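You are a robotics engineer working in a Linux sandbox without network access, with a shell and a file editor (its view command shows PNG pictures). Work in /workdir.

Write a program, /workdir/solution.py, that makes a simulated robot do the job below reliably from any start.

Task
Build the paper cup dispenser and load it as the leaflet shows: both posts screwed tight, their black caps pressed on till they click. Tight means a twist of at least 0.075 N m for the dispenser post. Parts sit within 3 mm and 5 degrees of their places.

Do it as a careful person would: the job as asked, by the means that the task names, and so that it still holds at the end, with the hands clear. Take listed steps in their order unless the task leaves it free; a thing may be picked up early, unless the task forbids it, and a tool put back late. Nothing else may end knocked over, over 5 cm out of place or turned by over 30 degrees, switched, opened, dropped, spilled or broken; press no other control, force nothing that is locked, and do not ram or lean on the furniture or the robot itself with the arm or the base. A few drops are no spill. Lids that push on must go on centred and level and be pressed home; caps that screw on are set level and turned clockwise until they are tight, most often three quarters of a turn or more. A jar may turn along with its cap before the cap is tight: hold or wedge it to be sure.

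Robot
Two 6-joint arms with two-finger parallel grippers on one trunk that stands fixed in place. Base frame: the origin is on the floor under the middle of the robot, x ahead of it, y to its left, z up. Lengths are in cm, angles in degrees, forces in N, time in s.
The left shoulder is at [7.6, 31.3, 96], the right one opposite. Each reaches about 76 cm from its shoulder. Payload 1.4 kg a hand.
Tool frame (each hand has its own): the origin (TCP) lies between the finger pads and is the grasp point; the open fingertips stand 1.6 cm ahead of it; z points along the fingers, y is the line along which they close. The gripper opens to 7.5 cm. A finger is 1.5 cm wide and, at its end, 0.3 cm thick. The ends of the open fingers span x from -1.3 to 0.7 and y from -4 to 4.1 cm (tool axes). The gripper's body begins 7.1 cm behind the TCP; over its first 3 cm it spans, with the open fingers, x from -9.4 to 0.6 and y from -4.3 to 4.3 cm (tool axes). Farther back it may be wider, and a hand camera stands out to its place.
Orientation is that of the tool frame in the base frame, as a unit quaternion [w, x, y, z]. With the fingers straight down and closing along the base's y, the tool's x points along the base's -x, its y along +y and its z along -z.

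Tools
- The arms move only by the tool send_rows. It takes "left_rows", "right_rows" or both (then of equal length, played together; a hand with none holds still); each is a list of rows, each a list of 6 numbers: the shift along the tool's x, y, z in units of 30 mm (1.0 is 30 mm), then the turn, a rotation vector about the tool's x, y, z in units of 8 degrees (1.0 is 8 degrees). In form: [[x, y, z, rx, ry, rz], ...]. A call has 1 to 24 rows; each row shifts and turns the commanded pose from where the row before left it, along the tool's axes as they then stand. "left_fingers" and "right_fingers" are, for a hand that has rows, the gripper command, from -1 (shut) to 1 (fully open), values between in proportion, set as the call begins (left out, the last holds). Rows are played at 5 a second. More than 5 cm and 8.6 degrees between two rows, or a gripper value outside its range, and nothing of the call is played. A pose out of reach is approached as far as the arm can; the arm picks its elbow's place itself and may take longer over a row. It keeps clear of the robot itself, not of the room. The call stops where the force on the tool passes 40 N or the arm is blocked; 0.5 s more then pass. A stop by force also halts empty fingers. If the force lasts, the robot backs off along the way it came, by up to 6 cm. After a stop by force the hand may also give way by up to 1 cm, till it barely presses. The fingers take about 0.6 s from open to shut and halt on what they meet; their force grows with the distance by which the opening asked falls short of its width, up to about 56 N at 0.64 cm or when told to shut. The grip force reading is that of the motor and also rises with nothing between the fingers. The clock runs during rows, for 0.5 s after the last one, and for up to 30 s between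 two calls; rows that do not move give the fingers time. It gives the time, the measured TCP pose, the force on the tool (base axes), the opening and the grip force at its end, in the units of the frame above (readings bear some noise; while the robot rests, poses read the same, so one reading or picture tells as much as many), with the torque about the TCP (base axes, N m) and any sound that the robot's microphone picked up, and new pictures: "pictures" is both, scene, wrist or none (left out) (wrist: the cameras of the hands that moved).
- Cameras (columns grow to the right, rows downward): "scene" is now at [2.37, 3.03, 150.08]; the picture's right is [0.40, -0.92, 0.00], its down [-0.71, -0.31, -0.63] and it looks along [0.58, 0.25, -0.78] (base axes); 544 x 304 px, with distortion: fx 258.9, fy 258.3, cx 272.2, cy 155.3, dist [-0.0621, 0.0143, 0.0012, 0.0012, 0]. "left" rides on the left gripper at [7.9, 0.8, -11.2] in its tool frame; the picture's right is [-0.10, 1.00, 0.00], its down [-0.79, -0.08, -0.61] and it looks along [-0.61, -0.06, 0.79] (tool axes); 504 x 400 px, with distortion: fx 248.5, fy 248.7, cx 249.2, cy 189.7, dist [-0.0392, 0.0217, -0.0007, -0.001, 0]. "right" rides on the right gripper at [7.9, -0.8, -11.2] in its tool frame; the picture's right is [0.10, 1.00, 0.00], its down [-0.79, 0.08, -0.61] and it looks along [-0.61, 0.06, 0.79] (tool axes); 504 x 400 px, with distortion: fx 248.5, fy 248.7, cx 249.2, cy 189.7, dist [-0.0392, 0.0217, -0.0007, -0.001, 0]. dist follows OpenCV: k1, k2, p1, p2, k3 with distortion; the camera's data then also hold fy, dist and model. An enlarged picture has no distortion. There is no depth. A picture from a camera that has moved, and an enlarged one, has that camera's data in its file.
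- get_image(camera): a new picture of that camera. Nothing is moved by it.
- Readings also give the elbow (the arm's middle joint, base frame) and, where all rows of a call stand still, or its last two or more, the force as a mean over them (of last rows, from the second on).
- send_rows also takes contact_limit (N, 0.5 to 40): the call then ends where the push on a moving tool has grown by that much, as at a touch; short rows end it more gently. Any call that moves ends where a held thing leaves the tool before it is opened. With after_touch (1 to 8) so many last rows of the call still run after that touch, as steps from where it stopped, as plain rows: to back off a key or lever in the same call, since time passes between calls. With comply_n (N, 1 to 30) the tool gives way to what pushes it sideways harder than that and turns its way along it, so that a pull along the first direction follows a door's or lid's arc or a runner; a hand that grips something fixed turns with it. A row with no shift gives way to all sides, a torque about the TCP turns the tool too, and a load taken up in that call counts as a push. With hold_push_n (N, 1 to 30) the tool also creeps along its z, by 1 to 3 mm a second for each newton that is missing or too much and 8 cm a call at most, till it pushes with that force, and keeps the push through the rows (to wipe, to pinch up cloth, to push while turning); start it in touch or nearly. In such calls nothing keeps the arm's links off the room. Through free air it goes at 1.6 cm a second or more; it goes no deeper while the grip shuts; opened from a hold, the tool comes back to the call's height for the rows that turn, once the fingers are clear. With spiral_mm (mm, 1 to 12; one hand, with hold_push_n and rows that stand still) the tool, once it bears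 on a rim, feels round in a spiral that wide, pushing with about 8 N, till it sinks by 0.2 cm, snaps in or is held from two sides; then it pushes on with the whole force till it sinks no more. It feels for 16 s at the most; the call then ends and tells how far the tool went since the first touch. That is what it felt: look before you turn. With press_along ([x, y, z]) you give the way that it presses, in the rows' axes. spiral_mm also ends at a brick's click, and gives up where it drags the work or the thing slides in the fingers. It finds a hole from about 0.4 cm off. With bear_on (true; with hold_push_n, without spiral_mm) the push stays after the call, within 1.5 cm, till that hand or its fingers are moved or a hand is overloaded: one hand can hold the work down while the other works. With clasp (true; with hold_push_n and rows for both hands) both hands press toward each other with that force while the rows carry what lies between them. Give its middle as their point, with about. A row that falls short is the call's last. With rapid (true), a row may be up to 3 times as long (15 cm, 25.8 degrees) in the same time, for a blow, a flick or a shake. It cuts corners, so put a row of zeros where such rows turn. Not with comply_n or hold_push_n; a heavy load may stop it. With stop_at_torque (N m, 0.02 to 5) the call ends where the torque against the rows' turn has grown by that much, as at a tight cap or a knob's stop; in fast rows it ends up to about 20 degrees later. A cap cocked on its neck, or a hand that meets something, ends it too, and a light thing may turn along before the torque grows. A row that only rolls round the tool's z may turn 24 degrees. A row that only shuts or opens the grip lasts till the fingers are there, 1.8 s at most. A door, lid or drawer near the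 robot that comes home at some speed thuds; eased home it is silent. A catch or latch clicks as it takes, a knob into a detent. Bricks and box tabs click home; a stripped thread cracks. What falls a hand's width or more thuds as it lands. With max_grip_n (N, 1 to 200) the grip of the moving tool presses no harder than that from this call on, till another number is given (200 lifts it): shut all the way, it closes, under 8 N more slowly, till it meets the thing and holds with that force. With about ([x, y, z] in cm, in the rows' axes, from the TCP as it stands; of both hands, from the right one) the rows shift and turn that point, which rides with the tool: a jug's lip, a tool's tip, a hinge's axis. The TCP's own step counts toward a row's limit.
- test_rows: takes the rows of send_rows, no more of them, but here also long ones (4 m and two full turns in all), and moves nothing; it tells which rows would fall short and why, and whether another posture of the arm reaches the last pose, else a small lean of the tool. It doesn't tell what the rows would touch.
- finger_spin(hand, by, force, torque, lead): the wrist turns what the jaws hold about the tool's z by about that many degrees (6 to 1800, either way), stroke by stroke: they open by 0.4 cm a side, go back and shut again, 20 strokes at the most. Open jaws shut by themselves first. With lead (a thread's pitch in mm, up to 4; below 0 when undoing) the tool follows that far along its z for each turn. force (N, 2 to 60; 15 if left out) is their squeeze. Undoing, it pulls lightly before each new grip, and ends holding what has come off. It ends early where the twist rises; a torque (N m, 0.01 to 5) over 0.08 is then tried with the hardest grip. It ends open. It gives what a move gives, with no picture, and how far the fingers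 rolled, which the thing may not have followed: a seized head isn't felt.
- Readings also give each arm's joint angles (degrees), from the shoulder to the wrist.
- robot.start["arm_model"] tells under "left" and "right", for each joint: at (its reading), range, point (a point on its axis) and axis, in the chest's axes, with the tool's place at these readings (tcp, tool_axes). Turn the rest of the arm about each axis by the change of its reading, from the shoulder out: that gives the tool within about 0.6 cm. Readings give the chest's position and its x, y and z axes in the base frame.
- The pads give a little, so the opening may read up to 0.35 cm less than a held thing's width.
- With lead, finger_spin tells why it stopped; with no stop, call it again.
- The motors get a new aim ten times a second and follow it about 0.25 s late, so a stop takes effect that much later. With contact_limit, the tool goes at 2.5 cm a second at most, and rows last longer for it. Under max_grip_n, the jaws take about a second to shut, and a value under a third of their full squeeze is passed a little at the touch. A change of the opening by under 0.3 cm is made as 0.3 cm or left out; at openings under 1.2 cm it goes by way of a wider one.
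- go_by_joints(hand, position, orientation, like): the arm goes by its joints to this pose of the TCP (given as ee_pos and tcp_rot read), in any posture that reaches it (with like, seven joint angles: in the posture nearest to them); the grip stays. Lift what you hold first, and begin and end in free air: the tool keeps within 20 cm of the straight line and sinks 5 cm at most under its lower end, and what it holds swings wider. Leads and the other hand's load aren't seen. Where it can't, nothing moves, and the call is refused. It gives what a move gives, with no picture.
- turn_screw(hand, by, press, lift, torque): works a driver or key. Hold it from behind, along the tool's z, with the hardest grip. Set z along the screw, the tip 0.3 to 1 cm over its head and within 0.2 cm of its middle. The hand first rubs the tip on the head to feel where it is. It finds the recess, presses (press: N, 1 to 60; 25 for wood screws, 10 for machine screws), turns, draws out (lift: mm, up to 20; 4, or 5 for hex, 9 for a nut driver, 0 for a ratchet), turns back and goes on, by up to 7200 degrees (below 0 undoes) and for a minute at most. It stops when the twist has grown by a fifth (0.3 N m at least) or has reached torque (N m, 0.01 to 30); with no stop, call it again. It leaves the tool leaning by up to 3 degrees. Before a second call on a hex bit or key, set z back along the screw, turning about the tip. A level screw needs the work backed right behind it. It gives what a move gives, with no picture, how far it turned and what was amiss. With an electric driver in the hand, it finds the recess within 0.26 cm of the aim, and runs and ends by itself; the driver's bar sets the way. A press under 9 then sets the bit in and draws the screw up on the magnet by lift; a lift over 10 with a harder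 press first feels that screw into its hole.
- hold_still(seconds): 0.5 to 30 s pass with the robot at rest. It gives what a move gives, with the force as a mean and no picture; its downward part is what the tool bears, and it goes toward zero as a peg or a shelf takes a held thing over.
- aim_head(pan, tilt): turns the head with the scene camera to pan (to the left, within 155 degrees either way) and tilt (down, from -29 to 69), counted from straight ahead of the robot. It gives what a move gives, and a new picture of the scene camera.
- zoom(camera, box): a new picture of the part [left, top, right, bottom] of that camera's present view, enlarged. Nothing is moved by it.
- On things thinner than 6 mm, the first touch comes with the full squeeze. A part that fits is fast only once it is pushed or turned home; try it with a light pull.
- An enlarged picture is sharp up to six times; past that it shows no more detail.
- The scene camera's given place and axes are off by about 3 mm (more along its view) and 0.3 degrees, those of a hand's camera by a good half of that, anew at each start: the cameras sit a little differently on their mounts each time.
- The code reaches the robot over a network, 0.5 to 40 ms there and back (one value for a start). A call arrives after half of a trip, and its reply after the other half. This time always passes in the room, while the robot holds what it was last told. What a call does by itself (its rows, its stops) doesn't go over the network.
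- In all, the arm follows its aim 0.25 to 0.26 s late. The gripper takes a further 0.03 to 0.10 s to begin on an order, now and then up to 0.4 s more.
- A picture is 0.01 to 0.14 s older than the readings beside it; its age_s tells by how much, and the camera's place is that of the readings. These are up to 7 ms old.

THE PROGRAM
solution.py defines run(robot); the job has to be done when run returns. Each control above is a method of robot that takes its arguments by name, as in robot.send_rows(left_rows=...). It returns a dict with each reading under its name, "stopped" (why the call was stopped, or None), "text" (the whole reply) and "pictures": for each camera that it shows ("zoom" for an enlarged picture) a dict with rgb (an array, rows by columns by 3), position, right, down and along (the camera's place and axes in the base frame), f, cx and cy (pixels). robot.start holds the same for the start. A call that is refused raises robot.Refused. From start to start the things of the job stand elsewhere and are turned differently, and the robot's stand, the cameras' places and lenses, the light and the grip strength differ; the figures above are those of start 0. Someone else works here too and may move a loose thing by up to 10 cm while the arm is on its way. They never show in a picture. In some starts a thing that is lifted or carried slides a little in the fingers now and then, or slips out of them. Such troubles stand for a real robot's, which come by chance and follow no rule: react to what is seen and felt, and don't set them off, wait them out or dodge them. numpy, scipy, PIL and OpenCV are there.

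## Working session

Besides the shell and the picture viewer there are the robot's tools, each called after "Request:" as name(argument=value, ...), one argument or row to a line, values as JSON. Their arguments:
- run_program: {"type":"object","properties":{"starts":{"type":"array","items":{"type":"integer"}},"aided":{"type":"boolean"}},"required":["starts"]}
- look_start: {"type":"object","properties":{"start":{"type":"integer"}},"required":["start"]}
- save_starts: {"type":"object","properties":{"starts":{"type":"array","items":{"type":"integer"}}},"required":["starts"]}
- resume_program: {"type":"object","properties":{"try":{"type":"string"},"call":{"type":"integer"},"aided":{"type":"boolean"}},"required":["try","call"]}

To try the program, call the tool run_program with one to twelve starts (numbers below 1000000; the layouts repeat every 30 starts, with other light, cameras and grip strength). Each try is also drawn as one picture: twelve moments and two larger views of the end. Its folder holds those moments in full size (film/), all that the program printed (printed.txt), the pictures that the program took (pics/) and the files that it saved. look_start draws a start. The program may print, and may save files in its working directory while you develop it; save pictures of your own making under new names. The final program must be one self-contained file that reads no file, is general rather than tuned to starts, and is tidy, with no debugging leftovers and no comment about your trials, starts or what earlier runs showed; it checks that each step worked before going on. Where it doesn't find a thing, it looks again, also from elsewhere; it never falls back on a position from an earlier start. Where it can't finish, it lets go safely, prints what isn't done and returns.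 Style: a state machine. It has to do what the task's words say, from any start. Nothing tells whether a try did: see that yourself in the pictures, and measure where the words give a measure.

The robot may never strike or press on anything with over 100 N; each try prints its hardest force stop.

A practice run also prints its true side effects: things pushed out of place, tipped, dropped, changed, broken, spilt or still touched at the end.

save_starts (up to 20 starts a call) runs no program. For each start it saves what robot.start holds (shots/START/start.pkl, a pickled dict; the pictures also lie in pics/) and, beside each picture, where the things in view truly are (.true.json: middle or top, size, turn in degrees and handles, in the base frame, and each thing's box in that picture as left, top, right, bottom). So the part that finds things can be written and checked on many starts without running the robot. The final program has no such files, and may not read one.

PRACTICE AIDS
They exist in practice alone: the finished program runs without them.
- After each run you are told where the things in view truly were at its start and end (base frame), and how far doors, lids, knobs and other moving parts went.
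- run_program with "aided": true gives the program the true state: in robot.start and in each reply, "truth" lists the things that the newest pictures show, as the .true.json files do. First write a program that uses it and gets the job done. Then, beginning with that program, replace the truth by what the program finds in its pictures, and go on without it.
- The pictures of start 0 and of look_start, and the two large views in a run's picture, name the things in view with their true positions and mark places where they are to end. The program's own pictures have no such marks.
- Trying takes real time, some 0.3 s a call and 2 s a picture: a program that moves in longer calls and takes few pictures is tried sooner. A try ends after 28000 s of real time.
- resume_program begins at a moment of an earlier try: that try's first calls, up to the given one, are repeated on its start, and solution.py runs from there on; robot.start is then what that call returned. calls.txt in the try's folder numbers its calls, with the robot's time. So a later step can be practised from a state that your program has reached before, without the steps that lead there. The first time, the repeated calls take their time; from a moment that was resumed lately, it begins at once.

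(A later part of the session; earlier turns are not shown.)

```bash
cd /workdir; cat src/40_kinematics.py src/45_arm.py
```

```text
# ---------------------------------------------------------------- arm kinematics
# Joints, alike for both arms: swivel, shoulder, elbow, wrist pitch, wrist yaw, roll.
# All functions take single values or stacks of them.

ARM_BASE = {'left': vec(6, 30, 96), 'right': vec(6, -30, 96)}
SHOULDER_OUT, UPPER_ARM, FOREARM, WRIST_LINK, WRIST_TO_TCP = 2.0, 26.4, vec(24.5, 0, 6), 7.4, vec(-4.4, 0, -16.63)
PLAY = 0.2
JOINT_LOW, JOINT_HIGH = vec(-100, -45, 22, -88, -88, -118), vec(100, 118, 165, 88, 88, 118)


def about(axis, angle):
    c, s = np.cos(np.radians(angle)), np.sin(np.radians(angle))
    i, j = (axis + 1) % 3, (axis + 2) % 3
    out = np.zeros(np.shape(angle) + (3, 3))
    out[..., axis, axis], out[..., i, i], out[..., j, j], out[..., i, j], out[..., j, i] = 1, c, c, -s, s
    return out


def linkage(side, q):
    """The tool's pose, and a point and the direction of each joint's axis."""
    swivel = about(2, q[..., 0])
    pitch = swivel @ about(1, q[..., 1] + q[..., 2] + q[..., 3] - 180)
    rolled = pitch @ about(0, q[..., 4]) @ about(2, q[..., 5])
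    shoulder = ARM_BASE[side] + SHOULDER_OUT * swivel[..., 0]
    elbow = shoulder + UPPER_ARM * (swivel @ about(1, q[..., 1]))[..., 2]
    wrist = elbow + swivel @ about(1, q[..., 1] + q[..., 2] - 90) @ FOREARM
    cross = wrist - WRIST_LINK * pitch[..., 2]
    tool = np.zeros(q.shape[:-1] + (4, 4))
    tool[..., :3, :3], tool[..., :3, 3], tool[..., 3, 3] = rolled @ FINGERS_DOWN, cross + rolled @ WRIST_TO_TCP, 1
    points = np.stack([0 * cross + ARM_BASE[side], shoulder, elbow, wrist, cross, cross], -2)
    axes = np.stack([swivel[..., 2]] + 3 * [swivel[..., 1]] + [pitch[..., 0], rolled[..., 2]], -2)
    return tool, points, axes


def forward(side, q):
    return linkage(side, q)[0]


def joints_for(side, tool):
    """Joint angles for a tool pose. Out of reach, the elbow's angle is far under its limit."""
    rolled = tool[..., :3, :3] @ FINGERS_DOWN
    cross = tool[..., :3, 3] - rolled @ WRIST_TO_TCP - ARM_BASE[side]
    swivel = np.degrees(np.arctan2(cross[..., 1], cross[..., 0]))
    local = about(2, -swivel) @ rolled
    yaw = -np.degrees(np.arcsin(np.clip(local[..., 1, 2], -1, 1)))
    pitch = np.arctan2(local[..., 0, 2], local[..., 2, 2])
    roll = np.degrees(np.arctan2(local[..., 1, 0], local[..., 1, 1]))
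    out = np.hypot(cross[..., 0], cross[..., 1]) - SHOULDER_OUT + WRIST_LINK * np.sin(pitch)
    up = cross[..., 2] + WRIST_LINK * np.cos(pitch)
    length = norm(FOREARM)
    cosine = (out ** 2 + up ** 2 - UPPER_ARM ** 2 - length ** 2) / (2 * UPPER_ARM * length)
    bend = np.arccos(np.clip(cosine, -1, 1))
    shoulder = np.degrees(np.arctan2(out, up) - np.arctan2(length * np.sin(bend), UPPER_ARM + length * np.cos(bend)))
    elbow = np.degrees(bend + math.atan2(FOREARM[2], FOREARM[0]))
    wrist = np.degrees(pitch) + 180 - shoulder - elbow
    return np.stack([swivel, shoulder, elbow - 100 * np.maximum(cosine - 1, 0), wrist, yaw, roll], -1)


def joint_room(q):
    """Degrees from the nearest joint limit."""
    return np.minimum(q - JOINT_LOW, JOINT_HIGH - q).min(-1)


def screws(tool, points, axes):
    """Steps of the tool, in its own axes, for a degree of turn about each of some lines."""
    return np.c_[np.radians(np.cross(axes, tool[:3, 3] - points)) @ tool[:3, :3], axes @ tool[:3, :3]].T


PALM = [box((-9.4, 0.7), (-4.3, 4.3), (-10.1, -6.5)), box((-7.6, -1.2), (-3.2, 3.2), (-20, -10))]


class Hand(Body):
    """A hand, which truly is some way from where the motors say.

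    Its terms in the filter are joint offsets, sag under gravity, shifts of base and tool, the joints'
    play, and a remainder that holds only near the present posture.
    """
    LOCAL = vec(0.09, 0.09, 0.09, 0.2, 0.2, 0.2)
    SPREAD = np.r_[0.5, 1.0, 1.0, 2.0, 2.0, 1.2, 0.15, 0.15, 1.2, 1.2, 0.3, 0.3, 0.3, 0.5, 0.5, 0.5,
                   0.1, 0.1, 0.1, 0.3, 0.3, 0.3, 0.08, 0.05, 0.05, 0.05, 0.08, 0.08, LOCAL]

    def __init__(self, side, belief):
        super().__init__(side + ' hand', pose(), PALM)
        self.side, self.belief, self.terms = side, belief, np.zeros(len(self.SPREAD))
        self.q, self.play = None, np.zeros(6)
        self.terms[22] = -0.17
        belief.reset(self, self.SPREAD)

    def basis(self, q=None, play=None):
        tool, points, axes = linkage(self.side, self.q if q is None else q)
        joints = screws(tool, points, axes)
        masses = np.vstack([points[2], points[3], apply(tool, (-4.4, 0, -12))])
        load = [np.cross(axes[j], (masses[first:] - points[j]).sum(0))[2] * 0.09
                for j, first in ((1, 0), (2, 1), (3, 2), (4, 2))]
        shifts = np.vstack([tool[:3, :3].T, np.zeros((3, 3))])
        tilts = screws(tool, np.tile(points[0], (3, 1)), np.eye(3))
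        play = self.play if play is None else play
        return np.hstack([joints, joints[:, 1:5] * load, shifts, tilts, np.eye(6), joints * play, np.eye(6)])

    def correct(self, change):
        self.terms = self.terms + change
        self.local = forward(self.side, self.q) @ twist(self.basis() @ self.terms)

    def follow(self, q):
        """Takes in new joint readings. The local remainder fades as the joints move."""
        if self.q is not None and np.abs(q - self.q).max() > 0.12:
            self.play = np.clip(self.play + (q - self.q) / PLAY, -1, 1)
            kept = math.exp(-norm(q - self.q) / 40)
            factors = np.r_[np.ones(len(self.terms) - 6), np.full(6, kept)]
            self.terms = self.terms * factors
            self.belief.scale(self, factors)
            self.belief.loosen(self, (factors < 1) * self.SPREAD * math.sqrt(max(1 - kept ** 2, 0.06)))
        self.q = q
        self.correct(0)

    def joints(self, target):
        """The joint readings at which the hand truly has this pose."""
        q, play = joints_for(self.side, target), self.play
        for _ in range(2):
            q = joints_for(self.side, target @ inverse(twist(self.basis(q, play) @ self.terms)))
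            play = np.clip(self.play + (q - self.q) / PLAY, -1, 1)
        return q
# ---------------------------------------------------------------- the arms

FULL_OPENING = 7.5
JOINT_SIGN = {'left': vec(-1, 1, 1, 1, 1, 1), 'right': vec(1, 1, 1, 1, -1, -1)}
FRICTION = vec(0.19, 0.62, 0.35, 0.2, 0.3, 0.3)  # degrees by which a moving joint trails its aim
SCATTER = vec(0.035, 0.14, 0.25, 0.09, 0.11, 0.13)
REVERSAL = vec(1.1, 1.7, 1.3, 0.8, 1.1, 1.3)  # how many times its friction a joint takes up when it turns back
STIFFNESS = np.radians(vec(80, 75, 75, 10, 10, 10))  # N m for a degree
CLOSE = vec(0.04, 0.04, 0.25, 0.9, 0.9, 0.9)  # slack in place and in turn, along and about the base's axes
LEVER = np.radians(vec(42, 45, 35, 24, 17, 10))  # how far a degree of each joint moves the hand
CAMERA_MOUNT = {side: pose((7.9, 0.8 * sign, -11.27), turn_y(-37.6) @ turn_x(3.45 * sign) @ turn_z(90 + 4.45 * sign))
                for side, sign in (('left', 1), ('right', -1))}


FINGER = np.array([(1.6, 0, 0.17), (-1.2, -2.8, 0.66), (-4.5, -8.3, 2.0), (-6.3, -9, 2.6), (-7.3, -9, 2.3)])  # z, least x, thickness


def finger_shape(sign):
    sections = [[(x, sign * y, z) for x in (back, 0.7) for y in (0, thickness)] for z, back, thickness in FINGER]
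    return [Hull(sections[0] + sections[1]), Hull(sum(sections[1:], []))]


def finger_balls():
    balls = []
    for z in (1.6, 1.1, 0.6, 0, -0.6, -1.2, -1.9, -2.7, -3.6, -4.5, -5.4, -6.3):
        back, thickness = (np.interp(-z, -FINGER[:, 0], FINGER[:, k]) for k in (1, 2))
        count = 2 + int((0.7 - back) / (0.7 if z > -2 else 1.0))
        balls += [(x, y, z, 0) for x in np.linspace(back, 0.7, count) for y in (0, thickness)]
    return np.array(balls)


def hand_balls(sign):
    """Spheres, with some margin, round the palm, the gripper's motor, the camera and its bar."""
    palm = [(x, y, -7.2, 0.85) for x in np.linspace(-8.9, 0.2, 9) for y in np.linspace(-3.8, 3.8, 8)]
    rim = [(x, y, z, r) for x, y, z, r in np.add(palm, (0, 0, -1.1, 0)) if abs(y) > 3.7 or abs(x + 4.35) > 4.5]
    motor = [(-4.4, 0, z, 3.4) for z in np.arange(-10.5, -21, -2)]
    bar = [(x, sign * 0.06 * (x + 4.4), -12.3, 0.85) for x in np.arange(-1, 8, 0.9)]
    return np.array(palm + rim + motor + bar + [(8.9, sign * y, -12.1, 1.8) for y in (0.2, 1.4)])


def limb_balls(side, q):
    """Spheres round the wrist and the forearm."""
    _, points, axes = linkage(side, q)
    elbow, wrist, cross = points[:, 2], points[:, 3], points[:, 4]
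    balls = [(cross - 4.5 * axes[:, 4], 3.6), (cross - 7.5 * axes[:, 4], 3.8), ((cross + wrist) / 2, 4.5)]
    balls += [(wrist + share * (elbow - wrist), 5.5) for share in np.linspace(0, 1, 6)]
    return np.stack([np.c_[middle, np.full(len(q), radius)] for middle, radius in balls], 1)


FINGER_BALLS = finger_balls()


class Arm:
    """One arm. Poses given to it and read from it are true ones, as far as they are known."""

    def __init__(self, link, side):
        self.link, self.side = link, side
        self.hand = Hand(side, link.belief)
        self.camera = Body(side + ' camera', CAMERA_MOUNT[side].copy(), parent=self.hand)
        link.belief.reset(self.camera, (0.15, 0.15, 0.2, 0.2, 0.2, 0.2))
        self.fingers = [Body('finger', pose(), finger_shape(sign), self.hand) for sign in (-1, 1)]
        self.hand_balls = hand_balls(JOINT_SIGN[side][4])
        self.body = Body(side + ' arm', pose())
        self.aim, self.lead, self.bias = None, np.zeros(6), np.zeros(6)
        self.held = None

    @property
    def pose(self):
        return self.hand.local

    @property
    def q(self):
        return self.hand.q

    def take_readings(self, reply):
        self.opening, self.force = reply[self.side + '_gripper_width'], vec(*reply[self.side + '_wrist_force'])
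        self.squeeze = reply[self.side + '_grasp_force']
        q = (vec(*reply[self.side + '_joint angles'])[[0, 1, 3, 4, 5, 6]] - (0, 0, 0, 0, 90, 0)) * JOINT_SIGN[self.side]
        tool, points, axes = linkage(self.side, q)
        shifts = tool[:3, :3] @ screws(tool, points, axes)[:3]
        miss = reply[self.side + '_ee_pos'] - tool[:3, 3]
        self.hand.follow(q + shifts.T @ np.linalg.solve(shifts @ shifts.T + 0.01 * np.eye(3), miss))
        if self.aim is None:
            self.forget_aim()
        for finger, sign in zip(self.fingers, (-1, 1)):
            finger.local = pose((0, sign * self.opening / 2, 0))
        balls = self.balls(joints_for(self.side, self.pose[None]), self.opening)[0]
        self.body.shape = [Balls(balls[balls[:, 3] > 1]), Balls(np.maximum(balls[balls[:, 3] <= 1][::3], (-np.inf,) * 3 + (0.9,)))]

    def balls(self, q, opening, load=None):
        """Spheres round the arm and its load at each of some postures."""
        finger = FINGER_BALLS + (0, opening / 2, 0, 0)
        local = [finger, finger * (1, -1, 1, 1), self.hand_balls]
        if load is not None:
            local.append(np.c_[load, np.full(len(load), 0.1)])
        local, tool = np.vstack(local), forward(self.side, q)
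        middles = local[:, :3] @ tool[:, :3, :3].transpose(0, 2, 1) + tool[:, None, :3, 3]
        radii = np.broadcast_to(local[:, 3:], middles.shape[:2] + (1,))
        return np.concatenate([np.concatenate([middles, radii], -1), limb_balls(self.side, q)], 1)

    def command(self, aims, opening=None, wait=0, **options):
        """Sends the motors' aim through a list of joint angles, after some rows of waiting for the fingers."""
        rows, last = [], forward(self.side, self.aim)
        for goal in forward(self.side, np.array(aims)):
            count = math.ceil(max(np.divide(gap(last, goal), (4.9, 8.4)).max(), 1e-6))
            for target in [blend(last, goal, (k + 1) / count) for k in range(count)]:
                rows.append((untwist(inverse(last) @ target) / (3, 3, 3, 8, 8, 8)).round(6).tolist())
                last = target
        self.aim = aims[-1]
        rows = [[0, 0, 0, 0, 0, 0.02 * (-1) ** k] for k in range(wait)] + rows
        if opening is not None:
            options[self.side + '_fingers'] = float(np.clip(2 * opening / FULL_OPENING - 1, -1, 1))
        for first in range(0, len(rows), 24):
            reply = self.link.call('send_rows', **{self.side + '_rows': rows[first:first + 24]}, **options)
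            if reply['stopped']:
                self.forget_aim()
                break
        return reply

    def forget_aim(self):
        self.aim, self.lead = self.q, np.zeros(6)

    def run(self, path, free=True, **options):
        """Moves through a list of joint angles, leading each joint by its friction."""
        before, aims = self.q, []
        for q in path:
            moving = np.abs(q - before) > 0.03
            self.lead = np.where(moving, np.sign(q - before) * FRICTION, self.lead)
            aims.append(q + self.bias + self.lead)
            before = q
        reply = self.command(aims, **options)
        if free and not reply['stopped']:
            miss = path[-1] - self.q
            self.bias = self.bias + miss - 0.4 * np.clip(miss, -0.6, 0.6)
            drift = self.bias - 0.75 * np.clip(self.bias, -0.8, 0.8)
            self.aim, self.bias = self.aim - drift, self.bias - drift
        return reply

    def line(self, target, step=3.5, turn_step=7.5, **options):
        """Moves the hand straight to a pose."""
        count = math.ceil(max(np.divide(gap(self.pose, target), (step, turn_step)).max(), 1e-6))
        return self.run([self.hand.joints(blend(self.pose, target, (k + 1) / count)) for k in range(count)], **options)

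    def best_nudge(self, target, point, slack):
        """The joint steps that promise most, given that every joint that moves adds some scatter."""
        tool, points, axes = linkage(self.side, self.q)
        here = apply(self.pose, point)
        effect = np.c_[np.radians(np.cross(axes, here - points)), axes].T / slack[:, None]
        miss = np.r_[apply(target, point) - here, rotvec(target[:3, :3] @ self.pose[:3, :3].T)] / slack
        best, least = None, miss @ miss
        for chosen in itertools.product((False, True), repeat=6):
            if any(chosen):
                columns = effect[:, list(chosen)]
                steps = np.linalg.solve(columns.T @ columns + 0.3 * np.eye(sum(chosen)), columns.T @ miss)
                cost = norm(miss - columns @ steps) ** 2 + norm(columns * SCATTER[list(chosen)]) ** 2
                if cost < least:
                    best, least = np.zeros(6), cost
                    best[list(chosen)] = steps
        return best, norm(miss)

    def nudge(self, steps):
        moving = steps != 0
        reverse = moving & (np.sign(steps) != np.sign(self.lead))
        self.lead = np.where(moving, np.sign(steps) * FRICTION, self.lead)
        change = 0.85 * steps + reverse * self.lead * REVERSAL
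        self.command([self.aim + change * share for share in (0.7, 1)])

    def settle(self, target, point=(0, 0, 0), slack=CLOSE, tries=8):
        """Nudges the joints until a point of the hand is within some slack of where the target has it."""
        for _ in range(tries):
            steps, miss = self.best_nudge(target, point, slack)
            if steps is None or miss < 1:
                return True
            self.nudge(steps)
            self.bias = np.where(steps != 0, np.clip(self.aim - self.q - self.lead, self.bias - 0.2, self.bias + 0.2), self.bias)
        return False

    def owed(self, point):
        """How far the aim lies under the hand, friction apart. It grows where the hand is held up."""
        here, aimed = forward(self.side, np.array([self.q, self.aim - self.bias - self.lead]))
        return (apply(here, point) - apply(aimed, point))[2]

    def feed(self, target, point, slack=None, push=0.8):
        """Sinks with a point over its target and tells whether it got there. With a slack, it steers closely on the way."""
        for _ in range(40):
            height, owed = -self.miss(target, point)[2], max(self.owed(point), 0)
            if height < 0.06 or owed > push:
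                break
            steps = None if slack is None else self.best_nudge(raised(target, height - 0.25), point, slack * (1.5, 1.5, 0.3, 1, 1, 1))[0]
            if steps is None:
                stride = min(0.8, height + 0.1, push + 0.4 - owed)
                self.run([self.hand.joints(raised(target, height - owed - share * stride)) for share in (0.5, 1)], free=False)
            else:
                self.nudge(steps)
        return height < 0.06

    def flex(self, force, point):
        """How far the aim has to lead the joints for a point of the hand to push with some force."""
        _, points, axes = linkage(self.side, self.q)
        return np.cross(axes, (apply(self.pose, point) - points) / 100) @ force / STIFFNESS

    def wiggle(self, point, force, twist_too=0.0):
        """Pushes a point of the hand sideways, round and round and ever harder, so that what it holds finds its hole."""
        share = np.linspace(0.15, 1, 22)
        turning = np.linalg.solve(screws(*linkage(self.side, self.q)), np.r_[np.cross(point, self.pose[2, :3]) * math.pi / 180, self.pose[2, :3]])
        aims = [self.aim + s * (self.flex(force * heading(50 * k), point) + twist_too * math.sin(1.3 * k) * turning) for k, s in enumerate(share)]
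        return self.command(aims + [self.aim])

    def press(self, point, force):
        """Pushes straight down with a point of the hand and eases off again."""
        lead = self.flex(-force * UP, point)
        return self.command([self.aim + share * lead for share in (0.2, 0.4, 0.6, 0.8, 0.95, 1, 0.99, 1, 0.6, 0.3, 0)])

    def follow(self, q, room):
        """Moves along a route, the more slowly the less room there is."""
        q = np.vstack([joints_for(self.side, self.pose), q])
        strides = norm(np.diff(q, axis=0) * LEVER, axis=1)
        left = np.cumsum(strides[::-1])[::-1]
        pace = np.minimum(np.clip(1 + 1.6 * ndimage.minimum_filter1d(room, 3), 1, 4.5), 1.2 + 0.6 * left)
        time = np.r_[0, np.cumsum(np.maximum(strides / pace, np.abs(np.diff(q, axis=0)).max(1) / 7.5))]
        moments = np.linspace(0, time[-1], math.ceil(time[-1] + 1e-6) + 1)[1:]
        tools = forward(self.side, np.stack([np.interp(moments, time, joint) for joint in q.T], 1))
        return self.run([self.hand.joints(tool) for tool in tools])

    def miss(self, target, point=(0, 0, 0)):
        return apply(target, point) - apply(self.pose, point)

    def open(self, width, **options):
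        return self.command([self.aim], opening=width, **options)

    def grip(self, force):
        self.open(0, max_grip_n=force)

    @property
    def load(self):
        """Points on the part in hand, in the tool's axes."""
        return None if self.held is None else apply(self.held.local, self.held.kind.skin)


class Link:
    """The robot, with the newest readings handed on to the arms."""

    def __init__(self, robot):
        self.robot, self.belief, self.sounds = robot, Belief(), ''
        self.arms = {side: Arm(self, side) for side in ARM_BASE}
        self.hand_on(robot.start)
        self.lenses = {**robot.start['pictures'], **self.call('aim_head', pan=0, tilt=56)['pictures']}
        self.head = Body('scene camera', camera_pose(self.lenses['scene']))
        self.belief.reset(self.head, (0.3, 0.3, 0.45, 0.3, 0.3, 0.3))

    def call(self, name, **arguments):
        reply = getattr(self.robot, name)(**arguments)
        self.hand_on(reply)
        self.sounds += str(reply.get('heard', ''))
        return reply

    def hand_on(self, reply):
        if 'left_ee_pos' in reply:
            for arm in self.arms.values():
                arm.take_readings(reply)

    def camera(self, name):
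        return self.head if name == 'scene' else self.arms[name].camera

    def blockers(self, name):
        hands = [body for arm in self.arms.values() for body in [arm.hand] + arm.fingers]
        return hands + [arm.body for side, arm in self.arms.items() if side != name]

    def frame(self, name, points, border):
        """The middle and the size of the part of a camera's view that holds some points, and the whole view's size."""
        lens = self.lenses[name]
        full = vec(*lens['rgb'].shape[1::-1])
        if points is None:
            return full / 2, full, full
        local = apply(inverse(self.camera(name).pose), points)
        flat = local[:, :2] / np.maximum(local[:, 2:], 2)
        square = np.minimum((flat ** 2).sum(1, keepdims=True), 2)
        pixels = flat * (1 + lens['dist'][0] * square + lens['dist'][1] * square ** 2) * lens['f'] + (lens['cx'], lens['cy'])
        pixels = np.clip(pixels, 0, full)
        return (pixels.min(0) + pixels.max(0)) / 2, np.ptp(pixels, axis=0) + 2 * border * lens['f'] / max(local[:, 2].mean(), 2), full

    def zoom(self, name, middle, size, full):
        middle = np.clip(middle, size / 2, full - size / 2)
        return self.call('zoom', camera=name, box=np.r_[middle - size / 2, middle + size / 2].tolist())['pictures']['zoom']

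    def picture(self, name, points=None):
        """A picture from a camera: the whole view, or enlarged to some points."""
        middle, span, full = self.frame(name, points, 1.0)
        data = self.zoom(name, middle, full * np.clip((span / full).max(), 1 / 6, 1), full)
        return Picture(data, self.camera(name), self.blockers(name))

    def panorama(self, name, points, columns):
        """A sharp picture of some points, put together from enlarged ones."""
        middle, span, full = self.frame(name, points, 0)
        counts = vec(columns, math.ceil(columns * span[1] / span[0] - 0.1))
        pitch = span / counts
        places = itertools.product(*[np.arange(count) - (count - 1) / 2 for count in counts])
        tiles = [self.zoom(name, middle + place * pitch, np.minimum(pitch + 14, full), full) for place in places]
        return Picture(stitched(tiles), self.camera(name), self.blockers(name))


def stitched(tiles):
    """One picture from some that share their camera's place and axes."""
    f = max(tile['f'] for tile in tiles)
    starts = [-vec(tile['cx'], tile['cy']) * f / tile['f'] for tile in tiles]
    ends = [start + vec(*tile['rgb'].shape[1::-1]) * f / tile['f'] for start, tile in zip(starts, tiles)]
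    low = np.min(starts, 0)
    size, total = (np.max(ends, 0) - low).astype(int), 0
    for start, tile in zip(starts, tiles):
        scale = f / tile['f']
        weight = 1e-3 + np.outer(*[np.minimum(np.bartlett(count) * count / 40, 1) for count in tile['rgb'].shape[:2]]) ** 2
        layers = np.dstack([tile['rgb'] * weight[..., None], weight]).astype(np.float32)
        matrix = np.c_[scale * np.eye(2), start - low + (scale - 1) / 2]
        total = total + cv2.warpAffine(layers, matrix, tuple(size), borderMode=cv2.BORDER_REPLICATE)
    return dict(rgb=np.rint(total[..., :3] / total[..., 3:]).astype(np.uint8), f=f, cx=-low[0], cy=-low[1])


def camera_pose(data):
    u, _, v = np.linalg.svd(np.stack([data['right'], data['down'], data['along']], 1))
    return pose(data['position'], u @ v)
```

```bash
cd /workdir; cat src/50_planner.py
```

```text
# ---------------------------------------------------------------- planning

Transfer = collections.namedtuple('Transfer', 'cost arm grasp pick place')


def upright_path(tool, heights):
    """Poses straight above some tool poses, stacked along a new first axis."""
    out = np.repeat(tool[None], len(heights), 0)
    out[..., 2, 3] += np.reshape(heights, (-1,) + (1,) * (tool.ndim - 2))
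    return out


def posture_cost(q):
    """Grows toward the joints' limits and a stretched elbow, and a little with a twisted wrist."""
    limits = (np.maximum(14 - joint_room(q), 0) / 9) ** 2 + (np.maximum(50 - q[..., 2], 0) / 18) ** 2
    return limits + (q[..., 4] / 70) ** 2 + (q[..., 5] / 130) ** 2


def crowding_cost(room):
    return np.where(room < 0.1, np.inf, 1.5 * np.maximum(1 - room / 0.8, 0) ** 2)


class Planner:
    """Finds grasps and ways that keep the arms clear of everything known."""

    def __init__(self, arms, bench):
        self.arms, self.bench, self.imagined = arms, bench, []

    @contextlib.contextmanager
    def imagining(self, bodies):
        """Plans as if some more bodies were there."""
        self.imagined = bodies
        yield
        self.imagined = []

    def room(self, arm, q, opening, load=None, skip=()):
        """The least distance from the arm, and from the points of its load, to anything else, at each of some postures."""
        if len(q) > 400:
            return np.concatenate([self.room(arm, q[k:k + 400], opening, load, skip) for k in range(0, len(q), 400)])
        balls = arm.balls(q, opening, load).reshape(-1, 4)
        points, radii = np.ascontiguousarray(balls[:, :3].T), balls[:, 3]
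        least = np.minimum(points[2] - TABLE - radii, 3.0)
        bodies = [t for t in self.bench.things if t not in skip and t.parent is not arm.hand]
        for body in bodies + self.imagined + [other.body for other in self.arms.values() if other is not arm]:
            corners = body.corners()
            near = np.flatnonzero(points[2] - radii < corners[:, 2].max() + 3)
            for axis in (1, 0):
                span = corners[:, axis]
                near = near[np.abs(points[axis, near] - span.mean()) - radii[near] < np.ptp(span) / 2 + 3]
            if len(near):
                least[near] = np.minimum(least[near], body.distance(balls[near, :3]) - radii[near])
        return least.reshape(len(q), -1).min(1)

    def path_cost(self, arm, paths, opening, skip=()):
        """The cost of each of some short paths, given as tool poses stacked by step and then by path."""
        q = joints_for(arm.side, paths)
        cost = np.where(joint_room(q).min(0) > 4, posture_cost(q).max(0), np.inf)
        room = np.full(len(cost), 3.0)
        for step in q:
            alive = np.flatnonzero(np.isfinite(cost) & (room >= 0.1))
            if len(alive):
                room[alive] = np.minimum(room[alive], self.room(arm, step[alive], opening, skip=skip))
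        return cost + crowding_cost(room)

    def pick_costs(self, arm, part, tools, opening):
        """The cost of reaching in to each tool pose and of lifting the part from there."""
        cost = self.path_cost(arm, np.stack([tools @ pose((0, 0, -back)) for back in (0, 2, 4.5)]), opening)
        lifted = joints_for(arm.side, upright_path(tools, [3])[0])
        return np.where(joint_room(lifted) > 4, cost, np.inf)

    def place_costs(self, arm, part, tools, grasp, drop):
        """The cost of lowering the part by drop to each tool pose, of letting go and of drawing back."""
        down = upright_path(tools, np.linspace(0, drop, 2 + int(drop / 3)))
        cost = self.path_cost(arm, down, grasp.width, [part])
        alive = np.isfinite(cost)
        if alive.any():
            away = np.stack([tools[alive] @ pose((0, 0, -back)) for back in (0, 2, 4.5)])
            cost[alive] = np.maximum(cost[alive], self.path_cost(arm, away, release_opening(grasp), [part]))
        return cost

    def can_pick(self, part):
        starts = np.array([part.pose @ side @ turned for side in part.kind.sides for turned in part.kind.turns])
        return any(self.pick_costs(arm, part, starts @ grasp.tool, grasp.opening).min() < 3
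                   for grasp in sorted(part.kind.grasps, key=lambda grasp: grasp.cost) for arm in self.arms.values())

    def transfer(self, part, target, drop):
        """The best way to take a part and lower it by drop to a pose, or None."""
        kind, options, best = part.kind, [], None
        starts = np.array([part.pose @ side @ turned for side in kind.sides for turned in kind.turns])
        ends = target @ np.array(kind.turns)
        for arm, grasp in itertools.product(self.arms.values(), kind.grasps):
            floors = [reach_costs(arm, places @ grasp.tool, rise) for places, rise in ((starts, 3), (ends, drop))]
            options.append((grasp.cost + floors[0].min() + floors[1].min(), arm, grasp, floors))
        for floor, arm, grasp, (to_pick, to_place) in sorted(options, key=lambda option: option[0]):
            if floor >= (best.cost if best else np.inf):
                break
            picks, places = starts[np.isfinite(to_pick)], ends[np.isfinite(to_place)]
            pick_costs = self.pick_costs(arm, part, picks @ grasp.tool, grasp.opening)
            if floor - to_pick.min() + pick_costs.min() >= (best.cost if best else np.inf):
                continue
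            place_costs = self.place_costs(arm, part, places @ grasp.tool, grasp, drop)
            cost = grasp.cost + pick_costs.min() + place_costs.min()
            if cost < (best.cost if best else np.inf):
                best = Transfer(cost, arm, grasp, inverse(part.pose) @ picks[pick_costs.argmin()], places[place_costs.argmin()])
        return best

    def delivery(self, arm, width, target, drop):
        """The best way to lower the part that an arm holds by drop to a pose, or None."""
        part = arm.held
        grasp = Grasp(inverse(part.local), width, None, 0)
        places = target @ np.array(part.kind.turns)
        costs = self.place_costs(arm, part, places @ grasp.tool, grasp, drop)
        return Transfer(costs.min(), arm, grasp, None, places[costs.argmin()]) if np.isfinite(costs.min()) else None

    def stopovers(self, part, tilt):
        """Poses at which a part can rest at some tilt, clear of all else, the handiest first."""
        kind, bench, rest = part.kind, self.bench, part.kind.rest(tilt)
        spots = area_grid((vec(bench.front + 5, -36), vec(62, 37)), 3)
        spots[:, 2] = floor_under(spots, bench.things)
        others = [thing for thing in bench.besides(part) if thing.kind is not BOARD and thing.parent in (None, bench.foot)]
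        places = [pose(spot, turn_z(yaw)) @ rest for spot in spots for yaw in kind.yaws(rest, 0.7 * kind.size)]
        rng = np.random.default_rng(0)
        for place in sorted(places, key=lambda place: norm((place[:2, 3] - (40, 0)) * (1, 0.5)) + rng.uniform(0, 20)):
            skin = apply(place, kind.skin)
            rim = np.vstack([skin + 1.2 * heading(angle) for angle in range(0, 360, 90)])
            level = np.ptp(floor_under(rim, bench.things)) == 0 and rim[:, 0].min() > bench.front + 1
            if level and all(thing.distance(skin).min() > 3 for thing in others) and norm(place[:2, 3] - part.position[:2]) > 1:
                yield place

    def relay(self, part, target, drop, first_leg, built_by_then):
        """The best first leg of a way to a pose by way of the table, or None."""
        options, start, parent = [], part.pose, part.parent
        for tilt in {0, 90} & set(part.kind.tilts):
            found = []
            for place in itertools.islice(self.stopovers(part, tilt), 20 if tilt == 0 and part.kind.round else 80):
                first = first_leg(raised(place, 0.05), 2.5)
                if first:
                    part.put(place)
                    with self.imagining(built_by_then):
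                        second = self.transfer(part, target, drop)
                    part.put(start, parent)
                    found += [(first.cost + second.cost + tilt / 90, first)] if second else []
                if len(found) == 4:
                    break
            options += found
        return min(options, key=lambda option: option[0])[1] if options else None

    def strokes(self, arm, post, tool, length):
        """Tool poses 4 degrees apart, clockwise round a post; the index of the given one, and those of the best stroke's ends."""
        axis = pose(apply(tool, post.local[:3, 3]))
        tools = np.array([axis @ pose(rotation=turn_z(angle)) @ inverse(axis) @ tool for angle in range(160, -161, -4)])
        q, given = joints_for(arm.side, tools), len(tools) // 2
        free = (joint_room(q) > 6) & (self.room(arm, q, 2.8, skip=[post]) > 0.7)
        free[given] = True
        stretches = ndimage.label(free)[0]
        within = np.flatnonzero(stretches == stretches[given])
        count = min(len(within), length // 4 + 1)
        first = within[np.convolve(posture_cost(q[within]), np.ones(count), 'valid').argmin()]
        return tools, given, first, first + count - 1

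    def lookout(self, arm, points, across=None):
        """Tool poses, best first, from which the arm's camera sees some points, if it can across a direction."""
        middle, tools, sights = points.mean(0), [], []
        gaze = unit(vec(-0.3, 0, 1))
        for bearing, tilt, distance in itertools.product(range(-120, 121, 12), (25, 40, 55), (22, 27, 33, 40)):
            axes = tool_pose((0, 0, 0), bearing, tilt)[:3, :3]
            tools.append(pose(middle - axes @ (gaze * distance + CAMERA_MOUNT[arm.side][:3, 3]), axes))
            parallel = 0 if across is None else (unit(across * (1, 1, 0)) @ heading(bearing)) ** 2
            sights.append(2.5 * parallel + distance / 15 + (55 - tilt) / 50)
        q = joints_for(arm.side, np.array(tools))
        costs = np.where(joint_room(q) > 6, sights + 0.4 * posture_cost(q), np.inf)
        order = np.argsort(costs)[:min(np.isfinite(costs).sum(), 60)]
        order = order[self.room(arm, q[order], FULL_OPENING) > 2.5] if len(order) else order
        screens = [b for other in self.arms.values() if other is not arm for b in [other.body] + other.fingers]
        for k in order:
            eye = apply(tools[k], CAMERA_MOUNT[arm.side][:3, 3])
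            costs[k] += 3 * np.any([body.hides(points, eye, 0) for body in screens], 0).mean()
        return [tools[k] for k in sorted(order, key=costs.__getitem__)]

    def route(self, arm, goal, opening, load=None):
        """Postures that lead from the present one to the goal, each with the room that it has, or None."""
        ends = joints_for(arm.side, np.array([arm.pose, goal]))
        end_room, end_places = self.room(arm, ends, opening, load), forward(arm.side, ends)[:, :3, 3]
        for margin in (1.8, 0.9, 0.4):
            def needed(q):
                away = cdist(forward(arm.side, q)[:, :3, 3], end_places)
                return np.minimum((end_room - 0.25 * np.abs(end_room) - 0.05 + 0.05 * margin * away).min(1), margin)

            nodes = via_postures(arm.side, ends)
            nodes = np.vstack([ends, nodes[self.room(arm, nodes, opening, load) > needed(nodes)]])
            lengths, edges = cdist(nodes * LEVER, nodes * LEVER) + 3, {}
            for _ in range(150):
                total, before = dijkstra(lengths, indices=0, return_predecessors=True)
                if not np.isfinite(total[1]):
                    break
                chain = [1]
                while chain[0]:
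                    chain.insert(0, before[chain[0]])
                for a, b in zip(chain, chain[1:]):
                    if (a, b) not in edges:
                        q = np.linspace(nodes[a], nodes[b], int(lengths[a, b] / 1.2))[1:]
                        room = self.room(arm, q, opening, load)
                        if (room < needed(q)).any():
                            lengths[a, b] = lengths[b, a] = np.inf
                            break
                        edges[a, b] = np.c_[q, room]
                else:
                    steps = np.vstack([edges[edge] for edge in zip(chain, chain[1:])])
                    return steps[:, :6], steps[:, 6]
        return None


def release_opening(grasp):
    return min(grasp.width + 1.2, FULL_OPENING)


def reach_costs(arm, tools, rise):
    q = joints_for(arm.side, upright_path(tools, [0, rise]))
    return np.where(joint_room(q).min(0) > 4, posture_cost(q).max(0), np.inf)


def via_postures(side, ends):
    """Postures to pass through: ways out from both ends, and others high up between them."""
    rng, tools = np.random.default_rng(0), []
    for tool in forward(side, ends):
        inward = unit((ARM_BASE[side] - tool[:3, 3]) * (1, 1, 0))
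        ways = [UP, -tool[:3, 2], unit(UP + inward)] + [turn_z(angle) @ inward for angle in (-50, -25, 0, 25, 50)]
        tools += [shifted(tool, way * length) for way in ways for length in (4, 8, 14)]
    first, last = forward(side, ends)
    for share in np.linspace(0, 1, 40):
        q = ends[0] + share * (ends[1] - ends[0])
        place = ARM_BASE[side] * (1, 1, 0) + rng.uniform(26, 46) * heading(q[0] + rng.normal(0, 8)) + UP * rng.uniform(90, 112)
        tools.append(pose(place, forward(side, q)[:3, :3]))
    q = joints_for(side, np.array(tools))
    return q[joint_room(q) > 4]
```

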